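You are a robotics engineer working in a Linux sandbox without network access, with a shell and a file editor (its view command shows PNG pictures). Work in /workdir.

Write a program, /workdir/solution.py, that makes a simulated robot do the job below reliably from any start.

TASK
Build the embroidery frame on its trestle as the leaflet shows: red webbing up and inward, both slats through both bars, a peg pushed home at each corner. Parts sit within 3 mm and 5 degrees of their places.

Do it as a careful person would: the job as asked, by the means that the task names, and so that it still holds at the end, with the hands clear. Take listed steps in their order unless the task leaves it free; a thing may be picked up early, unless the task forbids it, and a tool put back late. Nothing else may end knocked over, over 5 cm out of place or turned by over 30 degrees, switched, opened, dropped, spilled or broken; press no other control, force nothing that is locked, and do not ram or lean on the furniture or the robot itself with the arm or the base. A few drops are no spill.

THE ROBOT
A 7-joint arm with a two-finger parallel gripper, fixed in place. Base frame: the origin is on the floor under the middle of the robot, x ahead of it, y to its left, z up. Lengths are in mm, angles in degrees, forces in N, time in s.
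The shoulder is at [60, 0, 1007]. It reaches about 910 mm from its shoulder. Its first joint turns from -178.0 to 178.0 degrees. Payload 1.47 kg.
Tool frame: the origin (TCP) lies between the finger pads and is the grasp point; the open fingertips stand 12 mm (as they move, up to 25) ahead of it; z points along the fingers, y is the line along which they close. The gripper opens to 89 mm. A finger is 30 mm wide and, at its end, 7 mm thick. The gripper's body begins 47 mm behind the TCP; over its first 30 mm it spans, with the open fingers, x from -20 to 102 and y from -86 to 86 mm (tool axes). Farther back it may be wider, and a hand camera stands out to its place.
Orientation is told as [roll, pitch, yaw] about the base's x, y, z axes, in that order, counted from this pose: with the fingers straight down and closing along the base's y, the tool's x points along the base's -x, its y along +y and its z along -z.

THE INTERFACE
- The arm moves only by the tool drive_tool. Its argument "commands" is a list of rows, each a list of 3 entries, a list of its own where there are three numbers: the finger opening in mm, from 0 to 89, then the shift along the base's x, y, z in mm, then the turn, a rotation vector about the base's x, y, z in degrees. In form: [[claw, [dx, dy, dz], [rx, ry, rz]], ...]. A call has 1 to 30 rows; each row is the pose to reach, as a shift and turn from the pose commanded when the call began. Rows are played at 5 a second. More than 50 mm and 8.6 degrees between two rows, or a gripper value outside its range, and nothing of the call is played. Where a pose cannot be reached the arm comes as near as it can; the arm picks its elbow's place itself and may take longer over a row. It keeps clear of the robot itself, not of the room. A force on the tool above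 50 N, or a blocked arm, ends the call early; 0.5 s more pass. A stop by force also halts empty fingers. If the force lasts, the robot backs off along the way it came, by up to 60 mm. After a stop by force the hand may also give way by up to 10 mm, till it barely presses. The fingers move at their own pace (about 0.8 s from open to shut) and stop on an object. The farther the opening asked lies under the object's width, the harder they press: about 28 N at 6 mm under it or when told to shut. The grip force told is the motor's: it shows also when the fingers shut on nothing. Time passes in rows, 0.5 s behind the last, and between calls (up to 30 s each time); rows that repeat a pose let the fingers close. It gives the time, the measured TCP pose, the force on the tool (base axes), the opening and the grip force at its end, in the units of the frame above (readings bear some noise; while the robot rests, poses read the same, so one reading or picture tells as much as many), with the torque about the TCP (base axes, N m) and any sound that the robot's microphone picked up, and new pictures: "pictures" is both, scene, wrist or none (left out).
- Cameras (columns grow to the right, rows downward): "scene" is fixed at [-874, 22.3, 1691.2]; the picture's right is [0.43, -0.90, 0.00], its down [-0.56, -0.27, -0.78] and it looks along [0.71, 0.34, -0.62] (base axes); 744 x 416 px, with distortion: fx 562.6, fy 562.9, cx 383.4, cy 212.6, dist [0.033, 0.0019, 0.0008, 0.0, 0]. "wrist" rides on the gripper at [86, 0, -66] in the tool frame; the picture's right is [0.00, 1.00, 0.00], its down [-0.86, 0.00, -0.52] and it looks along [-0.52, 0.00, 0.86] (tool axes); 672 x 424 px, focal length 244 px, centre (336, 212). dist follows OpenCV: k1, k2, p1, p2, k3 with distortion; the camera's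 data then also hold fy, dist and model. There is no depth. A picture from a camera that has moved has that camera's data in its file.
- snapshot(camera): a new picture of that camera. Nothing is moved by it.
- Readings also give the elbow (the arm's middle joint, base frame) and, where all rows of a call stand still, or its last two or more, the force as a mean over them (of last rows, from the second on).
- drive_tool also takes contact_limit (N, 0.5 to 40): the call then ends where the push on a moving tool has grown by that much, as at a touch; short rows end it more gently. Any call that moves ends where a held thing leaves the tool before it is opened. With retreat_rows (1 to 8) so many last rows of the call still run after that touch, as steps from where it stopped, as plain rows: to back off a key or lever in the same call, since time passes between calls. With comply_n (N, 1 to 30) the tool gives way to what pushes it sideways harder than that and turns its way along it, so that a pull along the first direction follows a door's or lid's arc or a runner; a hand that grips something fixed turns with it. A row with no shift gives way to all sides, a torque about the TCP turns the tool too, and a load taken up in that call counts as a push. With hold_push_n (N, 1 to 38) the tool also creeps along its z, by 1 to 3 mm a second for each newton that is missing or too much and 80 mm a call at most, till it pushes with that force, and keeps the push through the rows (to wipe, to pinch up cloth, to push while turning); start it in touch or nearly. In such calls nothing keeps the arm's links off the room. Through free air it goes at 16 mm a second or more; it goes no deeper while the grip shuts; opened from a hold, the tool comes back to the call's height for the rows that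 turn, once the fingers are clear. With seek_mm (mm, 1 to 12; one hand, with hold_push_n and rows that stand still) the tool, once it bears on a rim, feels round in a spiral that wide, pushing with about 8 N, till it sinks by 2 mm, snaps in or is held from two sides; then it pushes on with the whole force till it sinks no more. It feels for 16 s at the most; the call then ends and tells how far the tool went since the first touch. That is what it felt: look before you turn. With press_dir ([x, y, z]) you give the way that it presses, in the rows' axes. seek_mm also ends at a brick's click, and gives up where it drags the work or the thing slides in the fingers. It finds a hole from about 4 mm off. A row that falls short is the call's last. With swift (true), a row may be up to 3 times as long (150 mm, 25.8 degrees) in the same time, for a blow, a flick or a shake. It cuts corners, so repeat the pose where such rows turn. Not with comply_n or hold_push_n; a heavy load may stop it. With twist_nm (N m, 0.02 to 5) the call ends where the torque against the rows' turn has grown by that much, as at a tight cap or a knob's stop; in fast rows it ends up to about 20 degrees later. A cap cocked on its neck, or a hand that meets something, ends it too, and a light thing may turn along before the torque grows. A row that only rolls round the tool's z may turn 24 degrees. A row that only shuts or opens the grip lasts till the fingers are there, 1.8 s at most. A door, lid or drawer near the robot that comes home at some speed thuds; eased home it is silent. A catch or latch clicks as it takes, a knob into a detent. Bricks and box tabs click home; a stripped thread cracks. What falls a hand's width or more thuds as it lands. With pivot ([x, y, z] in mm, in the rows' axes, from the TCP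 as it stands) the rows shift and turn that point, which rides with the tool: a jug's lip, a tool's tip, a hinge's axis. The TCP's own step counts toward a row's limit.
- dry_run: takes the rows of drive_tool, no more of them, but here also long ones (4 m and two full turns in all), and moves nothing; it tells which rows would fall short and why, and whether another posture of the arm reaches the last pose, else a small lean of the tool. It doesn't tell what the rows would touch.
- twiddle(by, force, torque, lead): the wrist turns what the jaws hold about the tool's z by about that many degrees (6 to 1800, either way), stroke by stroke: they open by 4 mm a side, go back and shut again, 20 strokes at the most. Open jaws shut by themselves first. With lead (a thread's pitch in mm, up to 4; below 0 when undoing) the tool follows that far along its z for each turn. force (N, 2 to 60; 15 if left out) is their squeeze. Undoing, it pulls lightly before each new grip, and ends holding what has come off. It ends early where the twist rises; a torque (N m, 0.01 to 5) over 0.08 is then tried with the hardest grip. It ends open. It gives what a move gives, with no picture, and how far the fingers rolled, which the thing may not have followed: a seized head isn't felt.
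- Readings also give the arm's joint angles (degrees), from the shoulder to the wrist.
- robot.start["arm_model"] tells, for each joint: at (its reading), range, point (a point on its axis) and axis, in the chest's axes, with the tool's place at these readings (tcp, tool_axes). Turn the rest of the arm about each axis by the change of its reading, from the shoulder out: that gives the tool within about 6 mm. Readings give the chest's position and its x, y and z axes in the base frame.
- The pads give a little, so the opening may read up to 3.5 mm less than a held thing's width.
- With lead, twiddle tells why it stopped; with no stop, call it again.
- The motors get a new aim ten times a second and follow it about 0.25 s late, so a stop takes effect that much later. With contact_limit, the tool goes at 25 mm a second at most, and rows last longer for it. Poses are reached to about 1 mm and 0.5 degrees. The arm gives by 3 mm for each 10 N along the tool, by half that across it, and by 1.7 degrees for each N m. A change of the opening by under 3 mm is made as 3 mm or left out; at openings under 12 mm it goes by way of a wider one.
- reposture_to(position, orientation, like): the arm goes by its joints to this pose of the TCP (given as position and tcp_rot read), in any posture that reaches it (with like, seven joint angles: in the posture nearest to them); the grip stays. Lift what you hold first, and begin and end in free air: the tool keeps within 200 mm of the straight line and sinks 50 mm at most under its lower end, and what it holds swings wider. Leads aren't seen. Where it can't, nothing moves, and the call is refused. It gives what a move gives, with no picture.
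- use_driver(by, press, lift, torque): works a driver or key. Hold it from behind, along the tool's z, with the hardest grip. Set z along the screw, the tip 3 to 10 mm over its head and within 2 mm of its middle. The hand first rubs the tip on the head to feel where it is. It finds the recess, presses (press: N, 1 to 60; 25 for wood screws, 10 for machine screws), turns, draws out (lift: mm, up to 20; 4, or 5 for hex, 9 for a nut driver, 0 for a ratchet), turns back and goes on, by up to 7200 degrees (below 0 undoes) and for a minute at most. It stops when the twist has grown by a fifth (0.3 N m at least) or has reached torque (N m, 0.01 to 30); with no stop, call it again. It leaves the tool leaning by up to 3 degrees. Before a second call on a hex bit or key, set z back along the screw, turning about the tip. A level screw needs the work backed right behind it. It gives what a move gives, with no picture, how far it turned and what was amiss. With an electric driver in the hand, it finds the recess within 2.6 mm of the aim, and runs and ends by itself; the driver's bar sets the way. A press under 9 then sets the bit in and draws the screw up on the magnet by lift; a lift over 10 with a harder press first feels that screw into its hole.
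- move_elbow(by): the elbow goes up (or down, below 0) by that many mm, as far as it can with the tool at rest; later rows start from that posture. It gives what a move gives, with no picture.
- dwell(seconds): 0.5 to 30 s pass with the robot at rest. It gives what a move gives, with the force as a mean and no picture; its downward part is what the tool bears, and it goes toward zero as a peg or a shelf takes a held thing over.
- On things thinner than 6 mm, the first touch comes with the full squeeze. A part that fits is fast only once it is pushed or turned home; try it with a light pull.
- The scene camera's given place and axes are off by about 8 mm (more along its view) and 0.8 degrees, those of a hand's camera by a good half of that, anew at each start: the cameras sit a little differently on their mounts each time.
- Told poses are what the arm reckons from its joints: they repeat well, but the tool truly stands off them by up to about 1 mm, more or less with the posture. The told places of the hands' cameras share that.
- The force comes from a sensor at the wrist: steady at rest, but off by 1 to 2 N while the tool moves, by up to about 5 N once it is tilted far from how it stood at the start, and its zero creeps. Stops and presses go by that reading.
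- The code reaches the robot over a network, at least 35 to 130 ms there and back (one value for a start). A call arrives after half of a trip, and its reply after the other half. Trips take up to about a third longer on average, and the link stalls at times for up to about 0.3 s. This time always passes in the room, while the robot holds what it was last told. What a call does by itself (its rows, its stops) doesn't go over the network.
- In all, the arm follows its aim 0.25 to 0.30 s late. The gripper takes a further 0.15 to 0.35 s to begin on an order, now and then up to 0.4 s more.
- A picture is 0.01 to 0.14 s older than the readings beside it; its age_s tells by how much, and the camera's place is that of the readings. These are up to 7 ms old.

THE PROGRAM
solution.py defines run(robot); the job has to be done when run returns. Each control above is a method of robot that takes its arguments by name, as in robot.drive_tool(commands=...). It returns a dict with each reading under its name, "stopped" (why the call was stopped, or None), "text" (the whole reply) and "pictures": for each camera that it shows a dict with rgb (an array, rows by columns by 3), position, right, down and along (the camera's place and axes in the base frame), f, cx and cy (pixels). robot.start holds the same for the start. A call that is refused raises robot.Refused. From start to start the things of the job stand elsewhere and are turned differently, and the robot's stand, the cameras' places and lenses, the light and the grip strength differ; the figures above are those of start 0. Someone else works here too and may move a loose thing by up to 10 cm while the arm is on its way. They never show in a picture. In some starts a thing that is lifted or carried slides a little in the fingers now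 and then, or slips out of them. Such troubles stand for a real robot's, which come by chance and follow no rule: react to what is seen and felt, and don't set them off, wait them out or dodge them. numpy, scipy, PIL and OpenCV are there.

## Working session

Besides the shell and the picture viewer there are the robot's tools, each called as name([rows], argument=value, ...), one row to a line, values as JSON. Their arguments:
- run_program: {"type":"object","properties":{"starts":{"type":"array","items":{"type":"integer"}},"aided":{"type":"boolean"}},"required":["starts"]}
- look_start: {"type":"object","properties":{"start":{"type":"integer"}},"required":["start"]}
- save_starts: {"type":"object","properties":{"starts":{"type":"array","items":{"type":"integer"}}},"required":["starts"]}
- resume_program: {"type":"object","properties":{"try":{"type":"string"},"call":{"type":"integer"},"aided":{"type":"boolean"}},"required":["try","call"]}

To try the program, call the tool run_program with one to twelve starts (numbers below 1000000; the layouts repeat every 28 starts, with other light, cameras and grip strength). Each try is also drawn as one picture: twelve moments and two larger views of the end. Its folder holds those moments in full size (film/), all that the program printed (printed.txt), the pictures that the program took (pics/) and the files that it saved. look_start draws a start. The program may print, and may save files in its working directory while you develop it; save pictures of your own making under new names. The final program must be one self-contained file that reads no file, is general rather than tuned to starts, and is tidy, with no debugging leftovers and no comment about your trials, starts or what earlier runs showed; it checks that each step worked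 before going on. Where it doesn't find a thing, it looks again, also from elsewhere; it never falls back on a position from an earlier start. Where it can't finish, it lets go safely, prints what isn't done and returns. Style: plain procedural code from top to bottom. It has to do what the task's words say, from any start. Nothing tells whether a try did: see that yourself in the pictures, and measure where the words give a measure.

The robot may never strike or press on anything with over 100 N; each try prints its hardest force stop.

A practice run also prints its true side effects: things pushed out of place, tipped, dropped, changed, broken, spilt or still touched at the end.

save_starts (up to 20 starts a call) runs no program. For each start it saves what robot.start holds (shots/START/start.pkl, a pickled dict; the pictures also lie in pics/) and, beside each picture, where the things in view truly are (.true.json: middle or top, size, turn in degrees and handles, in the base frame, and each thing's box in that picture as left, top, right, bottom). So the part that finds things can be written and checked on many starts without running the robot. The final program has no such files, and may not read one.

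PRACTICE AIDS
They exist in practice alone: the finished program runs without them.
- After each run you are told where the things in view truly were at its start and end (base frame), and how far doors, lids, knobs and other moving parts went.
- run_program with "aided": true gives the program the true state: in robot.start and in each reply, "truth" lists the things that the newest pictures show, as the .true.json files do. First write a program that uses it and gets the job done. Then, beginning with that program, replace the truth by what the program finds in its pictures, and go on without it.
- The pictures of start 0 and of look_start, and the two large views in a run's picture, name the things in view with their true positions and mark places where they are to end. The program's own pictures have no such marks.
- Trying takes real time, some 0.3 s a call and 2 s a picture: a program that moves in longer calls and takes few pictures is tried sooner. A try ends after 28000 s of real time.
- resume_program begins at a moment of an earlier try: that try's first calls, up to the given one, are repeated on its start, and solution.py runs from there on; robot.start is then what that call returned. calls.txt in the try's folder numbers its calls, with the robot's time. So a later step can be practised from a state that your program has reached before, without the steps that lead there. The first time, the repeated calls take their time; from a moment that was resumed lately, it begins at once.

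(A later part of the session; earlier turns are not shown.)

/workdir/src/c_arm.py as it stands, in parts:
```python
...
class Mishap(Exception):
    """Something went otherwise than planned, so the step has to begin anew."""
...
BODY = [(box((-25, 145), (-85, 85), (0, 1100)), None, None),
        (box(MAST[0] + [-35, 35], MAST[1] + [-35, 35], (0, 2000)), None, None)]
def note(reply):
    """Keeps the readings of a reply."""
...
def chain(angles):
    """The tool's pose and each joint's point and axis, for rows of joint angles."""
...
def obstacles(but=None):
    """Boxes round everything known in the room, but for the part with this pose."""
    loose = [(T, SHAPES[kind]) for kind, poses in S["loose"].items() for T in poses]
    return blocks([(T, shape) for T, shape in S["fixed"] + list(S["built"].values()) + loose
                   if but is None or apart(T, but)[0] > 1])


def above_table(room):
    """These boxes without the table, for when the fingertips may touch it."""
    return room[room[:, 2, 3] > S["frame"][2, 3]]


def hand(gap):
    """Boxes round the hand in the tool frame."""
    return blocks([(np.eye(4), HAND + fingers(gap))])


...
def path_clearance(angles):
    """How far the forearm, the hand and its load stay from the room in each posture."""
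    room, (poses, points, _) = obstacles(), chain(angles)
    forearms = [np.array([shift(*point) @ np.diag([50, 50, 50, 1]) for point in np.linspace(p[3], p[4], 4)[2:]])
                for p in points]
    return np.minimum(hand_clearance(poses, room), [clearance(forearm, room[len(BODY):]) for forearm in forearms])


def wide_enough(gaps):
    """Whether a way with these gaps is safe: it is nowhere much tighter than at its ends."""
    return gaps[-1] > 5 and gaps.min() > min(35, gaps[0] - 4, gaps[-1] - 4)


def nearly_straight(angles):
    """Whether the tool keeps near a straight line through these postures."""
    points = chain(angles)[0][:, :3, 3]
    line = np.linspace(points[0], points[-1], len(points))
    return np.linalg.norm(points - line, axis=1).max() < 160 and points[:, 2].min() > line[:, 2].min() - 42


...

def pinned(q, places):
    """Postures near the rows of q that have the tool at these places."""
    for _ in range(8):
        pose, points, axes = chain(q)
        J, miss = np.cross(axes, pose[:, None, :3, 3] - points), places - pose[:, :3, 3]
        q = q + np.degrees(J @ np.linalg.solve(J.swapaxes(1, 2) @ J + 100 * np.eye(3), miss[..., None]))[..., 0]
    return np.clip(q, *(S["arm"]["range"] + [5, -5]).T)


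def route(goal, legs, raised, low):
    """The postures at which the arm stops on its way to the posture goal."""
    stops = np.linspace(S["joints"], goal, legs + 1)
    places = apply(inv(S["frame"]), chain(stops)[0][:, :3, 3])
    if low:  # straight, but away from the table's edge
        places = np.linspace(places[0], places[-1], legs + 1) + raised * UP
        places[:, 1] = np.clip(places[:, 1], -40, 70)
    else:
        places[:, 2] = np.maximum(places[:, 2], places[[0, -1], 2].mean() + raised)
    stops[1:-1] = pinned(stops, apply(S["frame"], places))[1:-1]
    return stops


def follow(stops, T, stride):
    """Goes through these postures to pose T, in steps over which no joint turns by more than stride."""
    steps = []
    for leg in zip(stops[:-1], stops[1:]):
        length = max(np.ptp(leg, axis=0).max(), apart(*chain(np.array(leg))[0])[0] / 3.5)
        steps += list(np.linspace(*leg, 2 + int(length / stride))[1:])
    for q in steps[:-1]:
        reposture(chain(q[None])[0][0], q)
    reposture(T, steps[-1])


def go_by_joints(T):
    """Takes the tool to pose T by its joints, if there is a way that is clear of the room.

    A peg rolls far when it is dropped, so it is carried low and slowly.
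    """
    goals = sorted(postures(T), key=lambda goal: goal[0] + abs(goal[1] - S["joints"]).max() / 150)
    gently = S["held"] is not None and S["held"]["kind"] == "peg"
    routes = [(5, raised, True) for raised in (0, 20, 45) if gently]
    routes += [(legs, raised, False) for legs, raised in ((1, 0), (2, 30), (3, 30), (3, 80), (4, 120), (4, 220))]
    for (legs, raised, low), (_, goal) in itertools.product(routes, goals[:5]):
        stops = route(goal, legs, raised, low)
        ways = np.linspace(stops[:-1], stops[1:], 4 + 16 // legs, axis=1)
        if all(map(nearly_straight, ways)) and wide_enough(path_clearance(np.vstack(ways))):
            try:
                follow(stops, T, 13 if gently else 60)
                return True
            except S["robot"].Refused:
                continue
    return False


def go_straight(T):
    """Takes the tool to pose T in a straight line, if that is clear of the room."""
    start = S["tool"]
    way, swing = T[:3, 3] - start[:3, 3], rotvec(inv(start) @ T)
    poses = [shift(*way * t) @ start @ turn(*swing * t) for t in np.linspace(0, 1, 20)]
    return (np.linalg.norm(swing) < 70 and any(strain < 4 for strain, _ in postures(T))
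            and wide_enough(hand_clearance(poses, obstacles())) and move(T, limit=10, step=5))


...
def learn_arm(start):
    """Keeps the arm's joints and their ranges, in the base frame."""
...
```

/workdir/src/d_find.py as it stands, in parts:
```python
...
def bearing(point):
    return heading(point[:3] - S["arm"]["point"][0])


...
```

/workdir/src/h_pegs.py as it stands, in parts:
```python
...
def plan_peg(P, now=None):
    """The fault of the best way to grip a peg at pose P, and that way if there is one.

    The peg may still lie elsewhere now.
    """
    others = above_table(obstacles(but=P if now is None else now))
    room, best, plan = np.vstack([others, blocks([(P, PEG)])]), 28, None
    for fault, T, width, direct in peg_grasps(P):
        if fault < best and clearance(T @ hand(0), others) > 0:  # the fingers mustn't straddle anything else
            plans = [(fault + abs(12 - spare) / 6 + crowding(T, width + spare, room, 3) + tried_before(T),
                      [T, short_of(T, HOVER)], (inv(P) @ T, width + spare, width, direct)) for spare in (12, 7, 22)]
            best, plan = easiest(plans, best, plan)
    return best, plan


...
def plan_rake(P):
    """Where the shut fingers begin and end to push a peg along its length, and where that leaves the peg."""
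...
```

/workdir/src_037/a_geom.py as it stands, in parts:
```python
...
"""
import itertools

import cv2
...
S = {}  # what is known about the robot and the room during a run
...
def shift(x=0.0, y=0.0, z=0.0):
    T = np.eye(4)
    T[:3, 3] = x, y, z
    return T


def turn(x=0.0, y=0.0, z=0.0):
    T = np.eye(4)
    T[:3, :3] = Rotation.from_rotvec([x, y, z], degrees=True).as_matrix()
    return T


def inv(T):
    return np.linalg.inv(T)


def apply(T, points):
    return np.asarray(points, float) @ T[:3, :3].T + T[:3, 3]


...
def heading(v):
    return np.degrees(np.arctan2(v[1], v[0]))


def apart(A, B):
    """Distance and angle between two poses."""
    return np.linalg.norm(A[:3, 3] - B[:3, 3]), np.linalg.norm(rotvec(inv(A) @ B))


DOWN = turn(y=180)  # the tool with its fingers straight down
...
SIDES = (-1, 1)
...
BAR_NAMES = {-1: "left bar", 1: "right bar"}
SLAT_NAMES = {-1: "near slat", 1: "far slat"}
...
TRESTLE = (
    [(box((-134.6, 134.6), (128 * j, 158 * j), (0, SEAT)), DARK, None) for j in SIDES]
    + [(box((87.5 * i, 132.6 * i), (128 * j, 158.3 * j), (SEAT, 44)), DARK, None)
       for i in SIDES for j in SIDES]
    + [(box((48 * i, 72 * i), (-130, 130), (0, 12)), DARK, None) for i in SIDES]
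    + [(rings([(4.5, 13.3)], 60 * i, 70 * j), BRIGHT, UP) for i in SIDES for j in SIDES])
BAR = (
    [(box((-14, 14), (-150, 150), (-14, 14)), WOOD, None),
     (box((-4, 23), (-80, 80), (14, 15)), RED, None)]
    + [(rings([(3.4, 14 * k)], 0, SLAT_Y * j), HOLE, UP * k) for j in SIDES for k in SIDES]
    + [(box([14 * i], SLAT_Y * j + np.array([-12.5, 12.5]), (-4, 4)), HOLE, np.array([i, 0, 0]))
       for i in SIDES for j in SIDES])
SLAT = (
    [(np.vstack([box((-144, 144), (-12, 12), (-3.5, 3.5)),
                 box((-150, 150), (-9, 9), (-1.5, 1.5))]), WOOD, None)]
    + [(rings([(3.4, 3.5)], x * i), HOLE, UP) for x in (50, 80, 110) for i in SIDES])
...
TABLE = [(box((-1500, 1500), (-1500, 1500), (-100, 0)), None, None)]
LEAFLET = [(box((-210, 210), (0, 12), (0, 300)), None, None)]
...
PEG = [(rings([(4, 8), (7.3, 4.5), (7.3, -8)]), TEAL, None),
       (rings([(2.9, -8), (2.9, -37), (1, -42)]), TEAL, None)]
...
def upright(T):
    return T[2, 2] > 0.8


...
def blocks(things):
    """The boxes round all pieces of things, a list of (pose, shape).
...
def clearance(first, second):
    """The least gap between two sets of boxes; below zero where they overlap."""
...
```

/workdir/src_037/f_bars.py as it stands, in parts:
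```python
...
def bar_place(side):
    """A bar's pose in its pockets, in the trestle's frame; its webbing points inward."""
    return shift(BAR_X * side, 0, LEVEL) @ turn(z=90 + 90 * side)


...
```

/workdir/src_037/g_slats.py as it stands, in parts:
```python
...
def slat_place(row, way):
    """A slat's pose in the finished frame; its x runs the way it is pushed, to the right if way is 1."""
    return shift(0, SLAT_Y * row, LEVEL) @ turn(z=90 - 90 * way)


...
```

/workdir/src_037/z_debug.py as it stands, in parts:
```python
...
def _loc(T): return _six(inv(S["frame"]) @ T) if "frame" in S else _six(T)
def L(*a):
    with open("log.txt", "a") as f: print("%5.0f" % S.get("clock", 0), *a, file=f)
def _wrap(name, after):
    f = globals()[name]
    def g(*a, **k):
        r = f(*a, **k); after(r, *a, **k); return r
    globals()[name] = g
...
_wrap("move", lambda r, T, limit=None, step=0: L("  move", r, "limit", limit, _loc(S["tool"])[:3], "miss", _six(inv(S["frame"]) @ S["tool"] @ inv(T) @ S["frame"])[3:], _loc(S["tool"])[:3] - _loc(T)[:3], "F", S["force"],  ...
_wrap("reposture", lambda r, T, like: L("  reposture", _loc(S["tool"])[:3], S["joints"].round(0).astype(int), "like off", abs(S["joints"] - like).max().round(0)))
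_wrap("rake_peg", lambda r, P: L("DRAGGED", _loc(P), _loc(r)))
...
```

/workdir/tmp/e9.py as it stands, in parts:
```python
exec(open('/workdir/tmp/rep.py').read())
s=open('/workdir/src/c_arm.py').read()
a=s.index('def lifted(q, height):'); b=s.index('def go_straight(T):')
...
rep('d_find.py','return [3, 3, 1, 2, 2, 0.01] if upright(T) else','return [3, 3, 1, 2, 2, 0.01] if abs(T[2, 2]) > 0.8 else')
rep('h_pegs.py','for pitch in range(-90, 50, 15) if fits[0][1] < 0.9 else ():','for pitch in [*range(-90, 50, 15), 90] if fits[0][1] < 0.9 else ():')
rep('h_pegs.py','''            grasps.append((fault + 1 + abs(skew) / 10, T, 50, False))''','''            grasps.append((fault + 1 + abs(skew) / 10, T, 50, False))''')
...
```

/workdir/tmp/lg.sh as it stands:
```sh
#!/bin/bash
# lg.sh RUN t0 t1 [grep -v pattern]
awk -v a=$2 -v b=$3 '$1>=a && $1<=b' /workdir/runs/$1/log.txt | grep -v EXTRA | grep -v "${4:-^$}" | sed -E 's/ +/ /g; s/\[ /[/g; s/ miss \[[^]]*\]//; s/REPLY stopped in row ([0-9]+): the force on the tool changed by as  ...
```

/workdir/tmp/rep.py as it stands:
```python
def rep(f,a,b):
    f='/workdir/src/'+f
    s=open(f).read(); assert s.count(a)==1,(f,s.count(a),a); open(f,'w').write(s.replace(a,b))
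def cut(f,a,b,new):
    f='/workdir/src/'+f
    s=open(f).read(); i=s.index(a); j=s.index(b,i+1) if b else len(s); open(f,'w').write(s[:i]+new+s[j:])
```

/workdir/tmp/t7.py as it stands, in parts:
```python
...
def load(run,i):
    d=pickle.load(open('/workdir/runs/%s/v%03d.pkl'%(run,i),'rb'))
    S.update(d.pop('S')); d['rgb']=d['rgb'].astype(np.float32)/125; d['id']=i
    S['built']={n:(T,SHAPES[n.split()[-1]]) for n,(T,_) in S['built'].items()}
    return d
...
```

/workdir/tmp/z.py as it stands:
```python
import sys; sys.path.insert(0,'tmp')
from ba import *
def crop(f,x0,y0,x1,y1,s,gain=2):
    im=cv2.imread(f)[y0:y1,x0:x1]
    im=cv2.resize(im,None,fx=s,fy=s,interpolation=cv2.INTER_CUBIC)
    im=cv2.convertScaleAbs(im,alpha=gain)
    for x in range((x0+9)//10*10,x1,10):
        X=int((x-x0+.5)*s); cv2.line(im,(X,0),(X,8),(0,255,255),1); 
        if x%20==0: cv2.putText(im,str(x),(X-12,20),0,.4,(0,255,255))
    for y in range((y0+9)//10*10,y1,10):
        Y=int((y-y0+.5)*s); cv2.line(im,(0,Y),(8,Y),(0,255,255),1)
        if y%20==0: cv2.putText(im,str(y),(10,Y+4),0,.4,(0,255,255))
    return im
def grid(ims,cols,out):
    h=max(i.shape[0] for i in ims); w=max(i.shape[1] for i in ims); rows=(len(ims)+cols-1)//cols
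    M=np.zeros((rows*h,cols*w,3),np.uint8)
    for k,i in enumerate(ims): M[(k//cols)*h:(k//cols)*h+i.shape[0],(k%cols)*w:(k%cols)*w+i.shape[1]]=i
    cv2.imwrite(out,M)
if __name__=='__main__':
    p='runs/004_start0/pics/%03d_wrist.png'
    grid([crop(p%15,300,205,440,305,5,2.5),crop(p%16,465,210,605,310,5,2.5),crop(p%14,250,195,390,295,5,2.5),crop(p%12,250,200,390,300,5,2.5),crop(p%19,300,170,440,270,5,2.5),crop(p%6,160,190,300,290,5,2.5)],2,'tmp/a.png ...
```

```bash
cd /workdir && W=170 tmp/lg.sh 040_start106 232 256 | grep -v " fit " | head -30; echo; W=170 tmp/lg.sh 040_start111 205 240 | grep -v " fit " | head -40; cat tmp/plan.py | head -40
```

```text
 234 move True limit 6 [67.14 -100.31 65.17] [0.4 -0.25 -0.08] F [-0.7 0. -0.1] [1 33 86 142 -49 46 -56]
 235 look 32 tool [66.94 -100.41 65.07 0.18 -0.23 0.13] gap 24.0
 236 claw 34 34.0 F [-0.7 -0.1 0.1]
 238 move True [66.5 -99.78 151.27] [-0.5 0.5 1.2] F [-0.3 0.2 0.4] [-13 37 107 138 -42 61 -59]
 238 look 33 tool [66.7 -99.88 150.97 0.18 -0.23 0.13] gap 34.0
 240 claw 89 88.8 F [-0.3 -0.1 0.2]
 240 easiest 0.61 of 78
 240 NO JOINT WAY [30.25 -130.45 378.16 -109.8 -109.82 -30.46]
 240 GO_STRAIGHT False
 248 move True limit 10 [68.34 -6.81 306.44] [0.15 -0.24 -0.3 ] F [-0.7 0.2 0.1] [8 29 98 102 -29 83 -69]
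 248 GO_STRAIGHT True
 248 NO JOINT WAY [30.25 -130.45 378.16 -109.8 -109.82 -30.46]
 248 GO_STRAIGHT False
 248 easiest 3.80 of 61
 251 reposture [88.92 -65.81 384.67] [38 -10 52 98 -10 93 -71] like off 1.0
 252 reposture [97.03 -128.31 401.8 ] [68 -24 8 112 11 90 -75] like off 1.0
 253 look 34 tool [96.73 -128.11 402. 2.08 7.78 -29.92] gap 88.8
 253 find_parts ('block',) [[380, 0, 15, 0, 0, 180]]
 253 find_pegs () [[476, 187, 8, 79, 52, 52], [472, 50, 8, 57, 86, 86], [333, -174, 8, 89, -11, -11]]
 253 find_parts ('slat',) []
 253 easiest 4.86 of 28
 255 reposture [65.57 -215.11 312.02] [52 -42 14 138 27 91 -99] like off 1.0
 256 reposture [46.65 -269.63 207.64] [33 -60 21 163 44 94 -126] like off 1.0

 205 look 30 tool [-1.81 -100.31 149.93 -0.45 -0.13 179.87] gap 34.0
 208 move True limit 4 [0.17 -101.13 98.44] [0.31 -0.4 -0.43] F [0.2 0.1 0.2] [87 -13 4 154 1 39 91]
 208 look 31 tool [0.17 -100.93 98.84 -0.45 -0.13 179.87] gap 34.0
 212 move True limit 4 [0.22 -100.94 66.34] [0.51 -0.02 0.55] F [0. 0.1 0.1] [87 -7 5 156 0 32 92]
 213 claw 0 24.1 F [0.1 0.1 0.2]
 213 PICKED slat 3
 214 move True limit 6 [0.12 -101.14 66.24] [-0.79 0. 0. ] F [-0.2 0.1 0.2] [87 -8 6 156 0 32 92]
 215 look 32 tool [0.82 -100.24 66.14 -1.55 -0.12 179.86] gap 24.1
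 216 move True limit 6 [1.62 -101.24 66.24] [-0.05 -1. 0.1 ] F [0.2 0.2 0. ] [86 -8 6 156 0 32 92]
 218 claw 34 34.0 F [0.2 0. 0.2]
 219 move True [1.79 -101.01 150.44] [0.3 0.2 0.4] F [0.1 0.1 -0.1] [88 -20 4 151 0 49 91]
 220 look 33 tool [1.89 -100.81 150.14 -1.55 -0.12 179.86] gap 34.0
 221 claw 89 88.8 F [-0.1 -0.1 0.1]
 221 easiest 0.00 of 76
 223 reposture [12.21 -95.17 270.25] [94 -40 -3 149 -5 56 49] like off 1.0
 225 reposture [29.73 -129.34 378.69] [101 -60 -9 147 -12 62 6] like off 2.0
 226 look 34 tool [29.53 -129.14 377.99 24.43 23.98 -87.68] gap 88.8
 226 find_parts ('block',) [[377, -93, 15, 0, 0, 162]]
 226 find_pegs () [[407, -162, 8, 74, 62, 62], [486, 47, 8, 40, 103, 103], [357, 60, 8, 54, -89, -89], [374, -76, 8, 71, 66, 66]]
 226 find_parts ('slat',) [[-334, 57, 16, 0, 0, 108]]
 226 easiest 0.83 of 260
 228 claw 34 34.0 F [-0.2 -0.3 0.1]
 230 reposture [-52.6 -25.71 367.13] [101 -28 3 128 -12 60 13] like off 1.0
 233 reposture [-141.27 34.92 305.77] [102 -6 12 115 -16 60 19] like off 1.0
 233 NO JOINT WAY [-337.11 66.08 117.49 -106.12 -145.34 -0.1 ]
 239 REPLY None | clock: 238.8 position: [-116.4, 475.9, 1021.1] tcp_rot: [11.1, 12.6, -76.7] ft_force: [0.1, -0.2, 0.4] ft_torque: [0.01, 0.01, 0.02] finger_gap: 34.0 gr
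 239 move False limit 10 [-166.93 39.32 280.63] [170.18 -26.75 163.14] F [0.1 -0.2 0.4] [160 -3 -44 114 -18 60 22]
 239 GO_STRAIGHT False
__name__='x'
exec(open('/workdir/tmp/dev.py').read())
LAY=pickle.load(open('tmp/layouts.pkl','rb'))
def setup(s):
    L=LAY[s]; T=L['frame']
    S.update(held=None,begun=set(),built={},failed=[],loose={k:list(x) for k,x in L['loose'].items()},frame=T,gap=89)
    learn_arm(L['start'])
    S['fixed']=[(np.eye(4),BODY),(T,TABLE),(T,TRESTLE),(L['leaflet'] if L['leaflet'] is not None else T@shift(0,230)@turn(x=-26),LEAFLET)]
_e=easiest; last=[0]
def easiest(p,*a):
    r=_e(p,*a); last[0]=r[0]; return r
def built_bars():
    for sd in SIDES: S['built'][BAR_NAMES[sd]]=(S['frame']@bar_place(sd),BAR)
    S['loose']['bar']=[]
if sys.argv[1:]==['slat']:
  for s in range(20):
    setup(s); built_bars(); o=[]; t=time.time()
    for row in SIDES:
        P,g,way=plan_slat(S['loose']['slat'],row)
        S['loose']['slat']=[T for T in S['loose']['slat'] if np.linalg.norm(T[:3,3]-P[:3,3])>1]
        S['built'][SLAT_NAMES[row]]=(S['frame']@slat_place(row,1),SLAT)
        o.append('%.1f way %s x %.0f tilt %.0f'%(last[0],way,g[0,3],np.degrees(np.arcsin(-g[0,2]))))
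    print(s,' | '.join(o),'%.1fs'%(time.time()-t))
if sys.argv[1:]==['peg']:
  for s in range(20):
    setup(s); built_bars(); o=[]; t=time.time()
    for row in SIDES: S['built'][SLAT_NAMES[row]]=(S['frame']@slat_place(row,1),SLAT)
    S['loose']['slat']=[]
    for P in S['loose']['peg']:
        f,p=plan_peg(P)
        o.append('%5.1f w%-2d %s t%2.0f r%.0f'%(f,p[2],'D' if p[3] else '-',np.degrees(np.arccos(-(P@p[0])[2,2])),np.hypot(P[0,3]-60,P[1,3])) if p else 'NONE')
    print('%2d'%s,' | '.join(o),'%.1fs'%(time.time()-t))
if sys.argv[1:]==['near']:
  for s in range(20):
    setup(s)
    for B in S['loose']['block']:
        for P in S['loose']['peg']:
            h=apply(inv(B)@P,[0,0,0]); p=apply(inv(B)@P,[0,0,-42])
            d=lambda q:np.hypot(max(0,abs(q[0])-25),max(0,abs(q[1])-90))
            if min(d(h),d(p))<30 and P[2,2]<.7: print(s,'head',h[:2].round(0),'point',p[:2].round(0),'r %.0f'%np.hypot(P[0,3]-60,P[1,3]),'shoulder dir in block frame %.0f'%heading(apply(inv(B),[60,0,0])-h))
```

```bash
cd /workdir && cat > tmp/e10.py <<'E'
exec(open('/workdir/tmp/rep.py').read())
rep('z_debug.py','''_wrap("reposture", lambda r, T, like: L(''','''_reposture = reposture
def reposture(T, like):
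    try: return _reposture(T, like)
    except S["robot"].Refused as e:
        L("  REFUSED", _loc(T)[:3].round(0), like.round(0).astype(int), str(e)[:300]); raise
_wrap("reposture", lambda r, T, like: L(''')
rep('h_pegs.py','''        if fault < best and clearance(T @ hand(0), others) > 0:  # the fingers mustn't straddle anything else
''','''        # The fingers mustn't straddle anything else.
        if fault < best and clearance(T @ hand(width), others) > 0 and clearance(T @ hand(0), others) > -width / 6:
''')
E
python3 tmp/e10.py; ./mk.sh; cat tmp/rs.sh; tmp/rs.sh 040_start111 34
```

```text
1863 solution.py
#!/bin/bash
# rs.sh RUN VIEW : prepares a resume at that view, prints the call
cd /workdir; printf "%s/v%03d.pkl" $1 $2 > tmp/resume.txt
python3 - <<PY
import pickle
c=pickle.load(open('runs/$1/v%03d.pkl'%$2,'rb'))['S']['clock']
print(min(((abs(float(l.split()[1])-c),l.strip()) for l in open('runs/$1/calls.txt') if l[0].isdigit())))
PY
(0.0, '140 225.6 s drive_tool')
```

resume_program(try="040_start111", call=140, aided=true)

```text
start 111: the program ran to its end; ended at 781 s after 390 calls; force stops 0; side effects: none; picture: runs/041_start111/film.png
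truly, at the start (base frame, mm): frame bar middle [224.0, 396.0, 755.0], turned 10.0 degrees; frame slat middle [-283.0, 493.0, 755.0], turned 108.0 degrees; frame bar middle [331.0, 442.0, 755.0], turned -1.0 degrees; frame slat middle [-222.0, 512.0, 755.0], turned 108.0 degrees; corner peg middle [437.0, 278.0, 764.0], turned -54.0 degrees; corner peg middle [399.0, 360.0, 764.0], turned 91.0 degrees; corner peg middle [526.0, 472.0, 747.0], turned 138.0 degrees; corner peg middle [422.0, 489.0, 747.0], turned -116.0 degrees; corner peg block middle [427.0, 343.0, 755.0], turned -18.0 degrees
truly, at the end (base frame, mm): frame bar middle [-55.0, 436.0, 789.0], turned 0.0 degrees; frame slat middle [50.0, 536.0, 787.0], turned 0.0 degrees; frame bar middle [155.0, 436.0, 789.0], turned 180.0 degrees; frame slat middle [50.0, 337.0, 787.0], turned 0.0 degrees; corner peg middle [-61.0, 337.0, 793.0], turned 24.0 degrees; corner peg middle [159.0, 337.0, 793.0], turned -6.0 degrees; corner peg middle [160.0, 536.0, 793.0], turned -73.0 degrees; corner peg middle [-60.0, 537.0, 793.0], turned -37.0 degrees; leaflet middle [113.0, 745.0, 873.0], turned 5.0 degrees; slat rest middle [-252.0, 503.0, 746.0], turned 18.0 degrees; corner peg block middle [427.0, 343.0, 755.0], turned -18.0 degrees
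Trying again: the arm finds no clear way
Trying again: the peg is no longer where it was
The frame is built.
calls 336 looks 58 cpu 46 ['251', '362']
```

```bash
cd /workdir && rm tmp/resume.txt; W=330 tmp/lg.sh 041_start111 0 236 | grep -v " fit " | cut -c1-330 | head -24;  W=150 tmp/lg.sh 041_start111 250 285 | grep -v " fit " | head -40
```

```text
 226 claw 89 88.8 F [-0.3 -0.3 0.2]
 226 easiest 0.00 of 76
 228 reposture [29.73 -128.94 378.09] [99 -60 -8 147 -10 62 5] like off 1.0
 228 look 1 tool [29.73 -129.04 378.29 24.43 23.98 -87.68] gap 88.8
 228 find_parts ('block',) [[377, -93, 15, 0, 0, 162]]
 228 find_pegs () [[407, -162, 8, 73, 63, 63], [357, 60, 8, 55, -88, -88], [486, 47, 8, 40, 102, 102], [374, -78, 8, 73, 62, 62]]
 228 find_parts ('slat',) [[-335, 57, 16, 0, 0, 108]]
 228 easiest 0.85 of 260
 231 claw 34 34.0 F [0.1 -0.3 0.2]
 233 reposture [-52.39 -25.31 366.03] [99 -28 4 128 -11 60 12] like off 2.0
 233 REFUSED [-192. 56. 270.] [103 4 13 108 -14 60 19] it found no way there; nothing moved
 233 REFUSED [-192. 56. 272.] [99 4 19 108 -17 61 21] it found no way there; nothing moved
 233 REFUSED [-193. 54. 272.] [94 5 26 107 -23 63 24] it found no way there; nothing moved
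 233 REFUSED [-197. 49. 272.] [91 6 32 106 -28 66 27] it found no way there; nothing moved
 233 REFUSED [-206. 36. 272.] [88 9 41 105 -35 73 30] it found no way there; nothing moved
 233 REFUSED [-191. 56. 272.] [102 4 14 108 -14 60 19] it found no way there; nothing moved
 236 reposture [-141.77 35.82 304.57] [100 -6 13 115 -15 60 18] like off 1.0
 236 REFUSED [-242. 67. 272.] [99 10 24 101 -19 62 24] it found no way there; nothing moved
 236 REFUSED [-210. 58. 241.] [96 10 25 106 -22 62 24] it found no way there; nothing moved
 236 REFUSED [-212. 54. 241.] [94 10 29 105 -25 64 26] it found no way there; nothing moved
 236 REFUSED [-219. 43. 241.] [92 12 34 104 -30 68 28] it found no way there; nothing moved
 236 REFUSED [-209. 61. 251.] [102 8 17 106 -15 60 21] it found no way there; nothing moved
 236 REFUSED [-209. 60. 291.] [99 4 20 105 -18 62 22] it found no way there; nothing moved
 236 REFUSED [-210. 58. 291.] [96 5 25 105 -22 63 24] it found no way there; nothing moved
 251 REPLY None | clock: 251.0 position: [-128.6, 455.9, 1024.7] tcp_rot: [9.5, 11.0, -76.2] ft_force: [-0.2, -0.2, 0.2] ft_torque: [0.03, -0.03, 0.01
 251 move False limit 10 [-179.15 19.33 284.22] [158.59 -47.08 166.7 ] F [-0.2 -0.2 0.2] [152 -4 -34 114 -16 62 22]
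 251 GO_STRAIGHT False
 251 MISHAP the arm finds no clear way
 252 claw 44.0 43.9 F [0. -0.2 0.3]
 253 move True [-179.45 19.63 284.42] [0.1 -0. 0. ] F [0. -0.2 0.3] [152 -4 -34 114 -16 63 22]
 255 claw 89 88.8 F [0. -0.4 0.4]
 255 easiest 1.01 of 79
 256 reposture [-109.48 -13.52 229.94] [114 -15 -13 136 14 46 -25] like off 3.0
 258 reposture [19.77 -55.11 178.05] [82 -27 2 160 43 28 -71] like off 0.0
 259 look 2 tool [19.37 -54.81 178.25 16.11 27.96 -58.47] gap 88.8
 259 out_of_place left bar 1.2616353718836955
 259 out_of_place right bar 0.5319221033007295
 259 out_of_place near slat 1.5743083738130146
 259 CHECK doubted []
 260 claw 89 88.8 F [-0.3 -0.8 0.6]
 260 easiest 0.00 of 76
 262 reposture [13.1 -68.37 290.24] [76 -43 5 153 29 45 -44] like off 1.0
 263 reposture [29.73 -129.04 378.09] [70 -60 8 147 16 62 -17] like off 1.0
 264 look 3 tool [30.53 -129.84 378.19 24.58 24.44 -87.56] gap 88.8
 264 find_parts ('block',) [[377, -93, 15, 0, 0, 162]]
 264 find_pegs () [[487, 47, 8, 40, 102, 102], [358, 60, 8, 54, -89, -89], [374, -78, 8, 73, 63, 63], [408, -162, 8, 79, 51, 51]]
 264 find_parts ('slat',) [[-334, 57, 16, 0, 0, 108]]
 264 easiest 0.88 of 260
 267 claw 34 34.3 F [-0.3 -0.6 0.2]
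 269 reposture [-39.15 -32.12 336.35] [78 -28 18 129 3 61 -61] like off 1.0
 271 reposture [-169.78 41.21 244.03] [87 3 27 112 -11 60 -105] like off 0.0
 273 reposture [-330.98 46.65 117.18] [95 35 38 94 -24 59 -148] like off 0.0
 274 look 4 tool [-330.58 47.05 117.68 -0.03 0.05 107.87] gap 34.3
 277 move True limit 4 [-329.6 46.83 65.89] [0.13 -0.49 -0.17] F [-0.1 -0.4 0.5] [96 40 36 96 -28 53 -146]
 278 look 5 tool [-329.61 47.03 66.29 -0.03 0.05 107.87] gap 34.3
 281 move True limit 4 [-329.55 47.12 31.29] [-0.08 -0.23 -0.67] F [0. -0.3 0.5] [97 43 34 97 -30 49 -144]
 282 claw 0 24.1 F [0. -0.4 0.8]
 282 PICKED slat 1
 284 move True [-329.69 47.35 121.79] [-0.3 0. 0.4] F [-0.2 -0.2 0.2] [94 35 39 94 -25 60 -147]
```

```bash
cd /workdir && cat > tmp/e11.py <<'E'
exec(open('/workdir/tmp/rep.py').read())
cut('c_arm.py','def nearly_straight(angles):','def pinned(q, places):','''def bend(angles):
    """How far the tool strays from a straight line through these postures; a dip counts fourfold."""
    points = chain(angles)[0][:, :3, 3]
    line = np.linspace(points[0], points[-1], len(points))
    return max(np.linalg.norm(points - line, axis=1).max(), 4 * (line[:, 2].min() - points[:, 2].min()))


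def reposture(q):
    """Takes the arm to this posture, or a like one in which the tool has the same pose."""
    T = chain(q[None])[0][0]
    turned = Rotation.from_matrix((T @ inv(DOWN))[:3, :3]).as_euler("xyz", degrees=True)
    reply = note(S["robot"].reposture_to(position=T[:3, 3].tolist(), orientation=turned.tolist(), like=q.tolist()))
    if reply["stopped"]:
        raise Mishap("the arm was stopped on its way: %s" % reply["stopped"])


''')
cut('c_arm.py','def follow(stops, T, stride):','def go_by_joints(T):','''def follow(leg, gently):
    """Takes the arm along a row of postures; in several steps, if the way is much bent or has to be gentle."""
    ends = leg[[0, -1]]
    steps = max(np.ptp(ends, axis=0).max() / 13, apart(*chain(ends)[0])[0] / 45) if gently else bend(leg) / 90
    for q in np.linspace(*ends, 2 + int(steps))[1:-1]:
        with contextlib.suppress(S["robot"].Refused):  # near its mast, the arm passes places where it won't stop
            reposture(q)
    reposture(ends[1])


''')
cut('c_arm.py','''    for (legs, raised, low), (_, goal)''','def go_straight(T):','''    for (count, raised, low), (_, goal) in itertools.product(routes, goals[:5]):
        stops = route(goal, count, raised, low)
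        legs = np.linspace(stops[:-1], stops[1:], 4 + 16 // count, axis=1)
        if max(map(bend, legs)) < 165 and wide_enough(path_clearance(np.vstack(legs))):
            with contextlib.suppress(S["robot"].Refused):
                for leg in legs:
                    follow(leg, gently)
                return True
    return False


''')
rep('c_arm.py','''    routes += [(legs, raised, False) for legs, raised in (''','''    routes += [(count, raised, False) for count, raised in (''')
rep('c_arm.py','''def route(goal, legs, raised, low):
    """The postures at which the arm stops on its way to the posture goal."""
    stops = np.linspace(S["joints"], goal, legs + 1)''','''def route(goal, count, raised, low):
    """The postures between which the arm goes to the posture goal in so many legs."""
    stops = np.linspace(S["joints"], goal, count + 1)''')
rep('c_arm.py','places[0], places[-1], legs + 1)','places[0], places[-1], count + 1)')
rep('a_geom.py','import itertools\n','import contextlib\nimport itertools\n')
rep('z_debug.py','''def reposture(T, like):
    try: return _reposture(T, like)
    except S["robot"].Refused as e:
        L("  REFUSED", _loc(T)[:3].round(0),''','''def reposture(like):
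    try: return _reposture(like)
    except S["robot"].Refused as e:
        L("  REFUSED", _loc(chain(like[None])[0][0])[:3].round(0),''')
rep('z_debug.py','lambda r, T, like: L("  reposture"','lambda r, like: L("  reposture"')
E
python3 tmp/e11.py; ./mk.sh; python3 - <<'E'
import pickle
L=pickle.load(open('/workdir/tmp/layouts.pkl','rb')); print(type(L),list(L)[:30] if isinstance(L,dict) else len(L)); print(L[0].keys(), {k:len(v) for k,v in L[0]['loose'].items()})
E
ls shots | head -40
```

```text
1863 solution.py
<class 'dict'> [0, 1, 2, 3, 4, 5, 6, 7, 8, 9, 10, 11, 12, 13, 14, 15, 16, 17, 18, 19]
dict_keys(['frame', 'loose', 'leaflet', 'start', 'lens']) {'bar': 2, 'slat': 2, 'peg': 4, 'block': 1}
0
1
10
11
12
13
14
15
16
17
18
19
2
3
4
5
6
7
8
9
```

```bash
cd /workdir && cat > tmp/m1.py <<'E'
exec(open('/workdir/tmp/show.py').read().split("if __name__")[0])
LAY=pickle.load(open('tmp/layouts.pkl','rb'))
for st in range(104,112):
    for n in range(7,40):
        s=pickle.load(open(f'runs/040_start{st}/v{n:03d}.pkl','rb'))['S']
        if len(s['loose']['peg'])==4 and s['loose']['block']: break
    LAY[st-84]={'frame':s['frame'],'loose':s['loose'],'leaflet':s['fixed'][3][0],'arm':s['arm'],'lens':s['lens']}
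    print(st,n,len(s['loose']['peg']))
for k in range(20):
    learn_arm(LAY[k]['start']); LAY[k]['arm']=S['arm']
pickle.dump(LAY,open('tmp/layouts28.pkl','wb'))
# moves by someone
for run in sorted(os.listdir('runs')):
    f=f'runs/{run}/log.txt'
    if not os.path.exists(f) or run<'015' or run[:3]=='039': continue
    L=open(f).read().split('\n')
    for i,l in enumerate(L):
        if 'MISHAP the peg is no longer' in l or "MISHAP the peg isn't between" in l:
            before=[int(x.split()[2]) for x in L[:i] if ' look ' in x][-1]
            def pegs(ks):
                out=[]
                for k in ks:
                    try: s=pickle.load(open(f'runs/{run}/v{k:03d}.pkl','rb'))['S']
                    except FileNotFoundError: continue
                    out+=[tuple(t['centre']) for t in s.get('truth',[]) if t['name']=='corner peg' and t['centre'][2]<785]
                return np.array(sorted(set(out))).reshape(-1,3),s
            try: a,s=pegs(range(before-3,before)); b,_=pegs(range(before,before+4))
            except Exception: continue
            gone=[p for p in a if len(b)==0 or np.linalg.norm(b-p,axis=1).min()>6]; new=[p for p in b if len(a)==0 or np.linalg.norm(a-p,axis=1).min()>6]
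            r=lambda p:int(np.hypot(p[0]-60,p[1]))
            if new: print(run,[(apply(inv(s['frame']),p).round(0).tolist(),r(p)) for p in gone[:1]],'->',[(apply(inv(s['frame']),p).round(0).tolist(),r(p)) for p in new[:1]])
E
python3 tmp/m1.py 2>&1 | tail -50
```

```text
104 8 4
105 8 4
106 8 4
107 8 4
108 8 4
109 19 4
110 8 4
111 8 4
026_start43 [([464.0, 130.0, 8.0], 770)] -> [([460.0, 73.0, 8.0], 719)]
028_start47 [([340.0, -32.0, 7.0], 568)] -> [([244.0, -25.0, 8.0], 540)]
032_start59 [([94.0, 61.0, 7.0], 647)] -> [([114.0, 60.0, 7.0], 648)]
034_start59 [([421.0, -54.0, 8.0], 642)] -> [([449.0, -141.0, 8.0], 591)]
034_start59 [([115.0, 15.0, 8.0], 603)] -> [([112.0, 46.0, 7.0], 634)]
040_start108 [([441.0, -115.0, 6.0], 641)] -> [([365.0, -151.0, 7.0], 564)]
040_start109 [([329.0, 130.0, 7.0], 738)] -> [([401.0, 146.0, 8.0], 786)]
040_start111 [([372.0, 52.0, 7.0], 608)] -> [([439.0, 106.0, 8.0], 692)]
041_start111 [([372.0, 52.0, 7.0], 608)] -> [([439.0, 106.0, 8.0], 692)]
```

```bash
cd /workdir && cat > tmp/m2.py <<'E'
__name__='x'
exec(open('/workdir/tmp/dev.py').read())
LAY=pickle.load(open('tmp/layouts28.pkl','rb'))
def setup(s):
    L=LAY[s]; T=L['frame']
    S.update(held=None,begun=set(),built={},failed=[],loose={k:list(x) for k,x in L['loose'].items()},frame=T,gap=89,arm=L['arm'])
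    S['fixed']=[(np.eye(4),BODY),(T,TABLE),(T,TRESTLE),(L['leaflet'] if L['leaflet'] is not None else T@shift(0,230)@turn(x=-26),LEAFLET)]
    for sd in SIDES:
        S['built'][BAR_NAMES[sd]]=(T@bar_place(sd),BAR); S['built'][SLAT_NAMES[sd]]=(T@slat_place(sd,1),SLAT)
    S['loose']['bar']=[]; S['loose']['slat']=[]
def judge(P):
    S['failed']=[]
    f,p=plan_peg(P)
    if p: return '%4.1f'%f
    try: plan_rake(P); return 'rake'
    except Mishap: return 'NONE'
rad=lambda P: np.hypot(*(P[:2,3]-S['arm']['point'][0][:2]))
if __name__=='x' and sys.argv[1]=='init':
  rng=np.random.default_rng(0)
  for s in range(int(sys.argv[2]),28,2):
    setup(s); o=[]
    for P0 in list(S['loose']['peg']):
        res=[]
        for k in range(3):
            P=shift(*rng.normal(0,1.5,2)*(k>0))@P0
            S['loose']['peg']=[P]; res.append(judge(P))
            if res[0] not in('rake','NONE') and float(res[0])<6.5 and rad(P)<760: break
        o.append('r%.0f '%rad(P)+'/'.join(res))
    print('%2d'%s,' | '.join(o),flush=True)
E
(OMP_NUM_THREADS=1 python3 tmp/m2.py init 0 > tmp/o0.txt & OMP_NUM_THREADS=1 python3 tmp/m2.py init 1 > tmp/o1.txt; wait); sort -n tmp/o0.txt tmp/o1.txt
```

```text
 0 r561  0.2 | r523  4.5 | r732  1.4 | r588  5.5
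 1 r642  4.0 | r668  0.2 | r688  0.2 | r808  9.7/ 9.7/ 9.7
 2 r516  0.2 | r638  5.0 | r763  5.7/ 5.7/ 5.7 | r771  5.4/ 5.5/ 5.4
 3 r724  4.8 | r659  5.6 | r725  7.6/ 7.5/ 7.3 | r814  5.7/ 5.7/ 5.6
 4 r654  4.2 | r579  0.5 | r685  4.4 | r765  6.0/ 6.0/ 6.0
 5 r523  1.1 | r533  0.0 | r669  4.4 | r802  5.2/ 5.2/ 5.2
 6 r615  0.2 | r553  0.2 | r785  6.2/ 6.3/ 6.3
 7 r608  1.2 | r612  0.0 | r607  0.3 | r655  0.2
 8 r537  0.3 | r663  4.4 | r612  0.6 | r723  5.7
 9 r576  0.6 | r705  0.4 | r699  0.8 | r815  6.7/ 6.8/ 6.6
10 r431  0.3 | r715  4.8 | r617  5.5 | r781  5.1/ 5.1/ 5.1
11 r597  0.8 | r687  4.4 | r797  6.9/ 7.0/ 6.8 | r718  0.6
12 r529  0.3 | r633  2.2 | r693  4.4 | r763  5.4/ 5.4/ 5.4
13 r506  0.5 | r631  0.2 | r600  0.0 | r719  5.7
14 r644  0.6 | r629  1.7 | r755  0.6 | r831  6.1/ 6.2/ 6.1
15 r532  0.2 | r618  0.3 | r759  3.8 | r773  5.4/ 5.4/ 5.4
16 r448  0.3 | r574  5.0 | r628  0.0 | r678  4.5
17 r562  0.4 | r507  2.4 | r660  0.8 | r797  6.9/ 6.9/ 6.8
18 r540  0.2 | r607  0.0 | r649  0.3 | r476  0.3
19 r627  1.8 | r410  1.9 | r582  6.5/ 6.2/ 6.5 | r773  6.0/ 6.0/ 6.0
20 r623  1.2 | r757  2.1 | r457  0.2 | r596  4.4
21 r620  0.0 | r785  5.7/ 5.7/ 5.7 | r483  1.3 | r677  4.4
22 r793  6.1/ 6.2/ 6.2 | r588  0.2 | r415  2.5 | r677  4.4
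23 r681  1.2 | r577  0.5 | r483  0.3 | r690  8.9/ 9.0/ 9.0
24 r724  4.7 | r634  0.2 | r802  6.2/ 6.2/ 6.2 | r675 13.1/ 7.9/15.4
25 r725  0.3 | r620  0.2 | r808  7.2/ 7.2/ 7.2 | r655  1.5
26 r576  0.2 | r745  5.8 | r646  0.2 | r471  0.2
27 r484  0.2 | r680  4.4 | r607  0.2 | r511  6.1
```

```bash
cd /workdir && cat >> tmp/m2.py <<'E'
if sys.argv[1]=='rand':
  rng=np.random.default_rng(int(sys.argv[2])); t0=time.time()
  while time.time()-t0<480:
    s=rng.integers(28); setup(s); pegs=[P for P in S['loose']['peg'] if not upright(P)]
    P0=pegs[rng.integers(len(pegs))]; a=rng.uniform(0,6.3); d=rng.uniform(30,100)
    p=P0[:3,3]+[d*np.cos(a),d*np.sin(a),0]; p[2]=S['frame'][2,3]+7.4
    P=shift(*p)@turn(z=rng.uniform(0,360))@turn(x=90)
    S['loose']['peg']=[P]
    x,y,_=(inv(S['frame'])@P)[:3,3]
    c=clearance(blocks([(P,PEG)]),above_table(obstacles(but=P)))
    if c<0 or y<-195 or x>590: continue
    toward=abs((heading(P[:3,2])-bearing(P[:3,3])+180)%360-180)
    print(s,'%.0f %.0f r %.0f ang %.0f c %.0f'%(x,y,rad(P),toward,c),judge(P),flush=True)
E
(OMP_NUM_THREADS=1 python3 tmp/m2.py rand 0 > tmp/o0.txt & OMP_NUM_THREADS=1 python3 tmp/m2.py rand 1 > tmp/o1.txt; wait); cat tmp/o0.txt tmp/o1.txt | wc -l; cat tmp/o0.txt tmp/o1.txt | grep -v "\.[0-9]$" | sort -k5 -n; cat tmp/o0.txt tmp/o1.txt | awk '$5>830' | sort -k5 -n | grep "\.[0-9]$" | tail -20
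```

```text
2570
15 223 263 r 797 ang 2 c 6 NONE
14 227 234 r 807 ang 109 c 8 rake
15 215 284 r 816 ang 103 c 23 NONE
1 201 304 r 819 ang 172 c 40 NONE
14 231 253 r 825 ang 149 c 13 NONE
1 256 298 r 831 ang 100 c 43 NONE
14 257 271 r 852 ang 51 c 10 NONE
1 247 326 r 855 ang 5 c 41 NONE
14 264 277 r 860 ang 43 c 19 NONE
1 234 339 r 862 ang 10 c 46 NONE
1 268 329 r 864 ang 82 c 74 NONE
14 205 302 r 864 ang 50 c 31 NONE
14 225 300 r 868 ang 114 c 37 NONE
17 426 243 r 882 ang 93 c 131 NONE
1 270 351 r 885 ang 154 c 82 NONE
9 509 247 r 885 ang 114 c 270 NONE
25 556 161 r 886 ang 94 c 174 NONE
25 562 161 r 889 ang 100 c 177 NONE
14 357 268 r 891 ang 140 c 137 NONE
25 546 175 r 891 ang 142 c 171 NONE
14 350 273 r 892 ang 71 c 98 NONE
25 556 170 r 893 ang 138 c 178 NONE
25 571 174 r 905 ang 42 c 182 NONE
9 415 314 r 907 ang 67 c 194 NONE
3 299 289 r 914 ang 35 c 54 NONE
14 314 321 r 919 ang 31 c 81 NONE
14 326 316 r 920 ang 42 c 90 NONE
14 317 327 r 927 ang 149 c 109 NONE
17 502 199 r 872 ang 175 c 110 10.4
25 538 159 r 873 ang 13 c 130  7.3
1 323 316 r 874 ang 170 c 104 11.2
14 276 289 r 875 ang 157 c 60 11.2
5 385 287 r 875 ang 72 c 164 10.5
9 431 273 r 875 ang 142 c 212 13.0
14 308 278 r 878 ang 135 c 92 22.6
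24 477 156 r 878 ang 137 c 75 22.1
14 263 297 r 879 ang 24 c 48  9.2
14 284 290 r 880 ang 102 c 64 23.9
9 407 289 r 880 ang 73 c 186 12.2
11 483 199 r 882 ang 28 c 235 10.0
6 514 162 r 883 ang 53 c 266 14.8
14 322 279 r 884 ang 13 c 84  8.1
17 429 247 r 887 ang 46 c 127 15.4
24 451 186 r 892 ang 33 c 54 13.7
9 462 279 r 893 ang 31 c 215 14.2
1 333 334 r 894 ang 54 c 137 20.9
17 468 239 r 894 ang 51 c 123 20.6
25 530 193 r 896 ang 50 c 162 21.6
```

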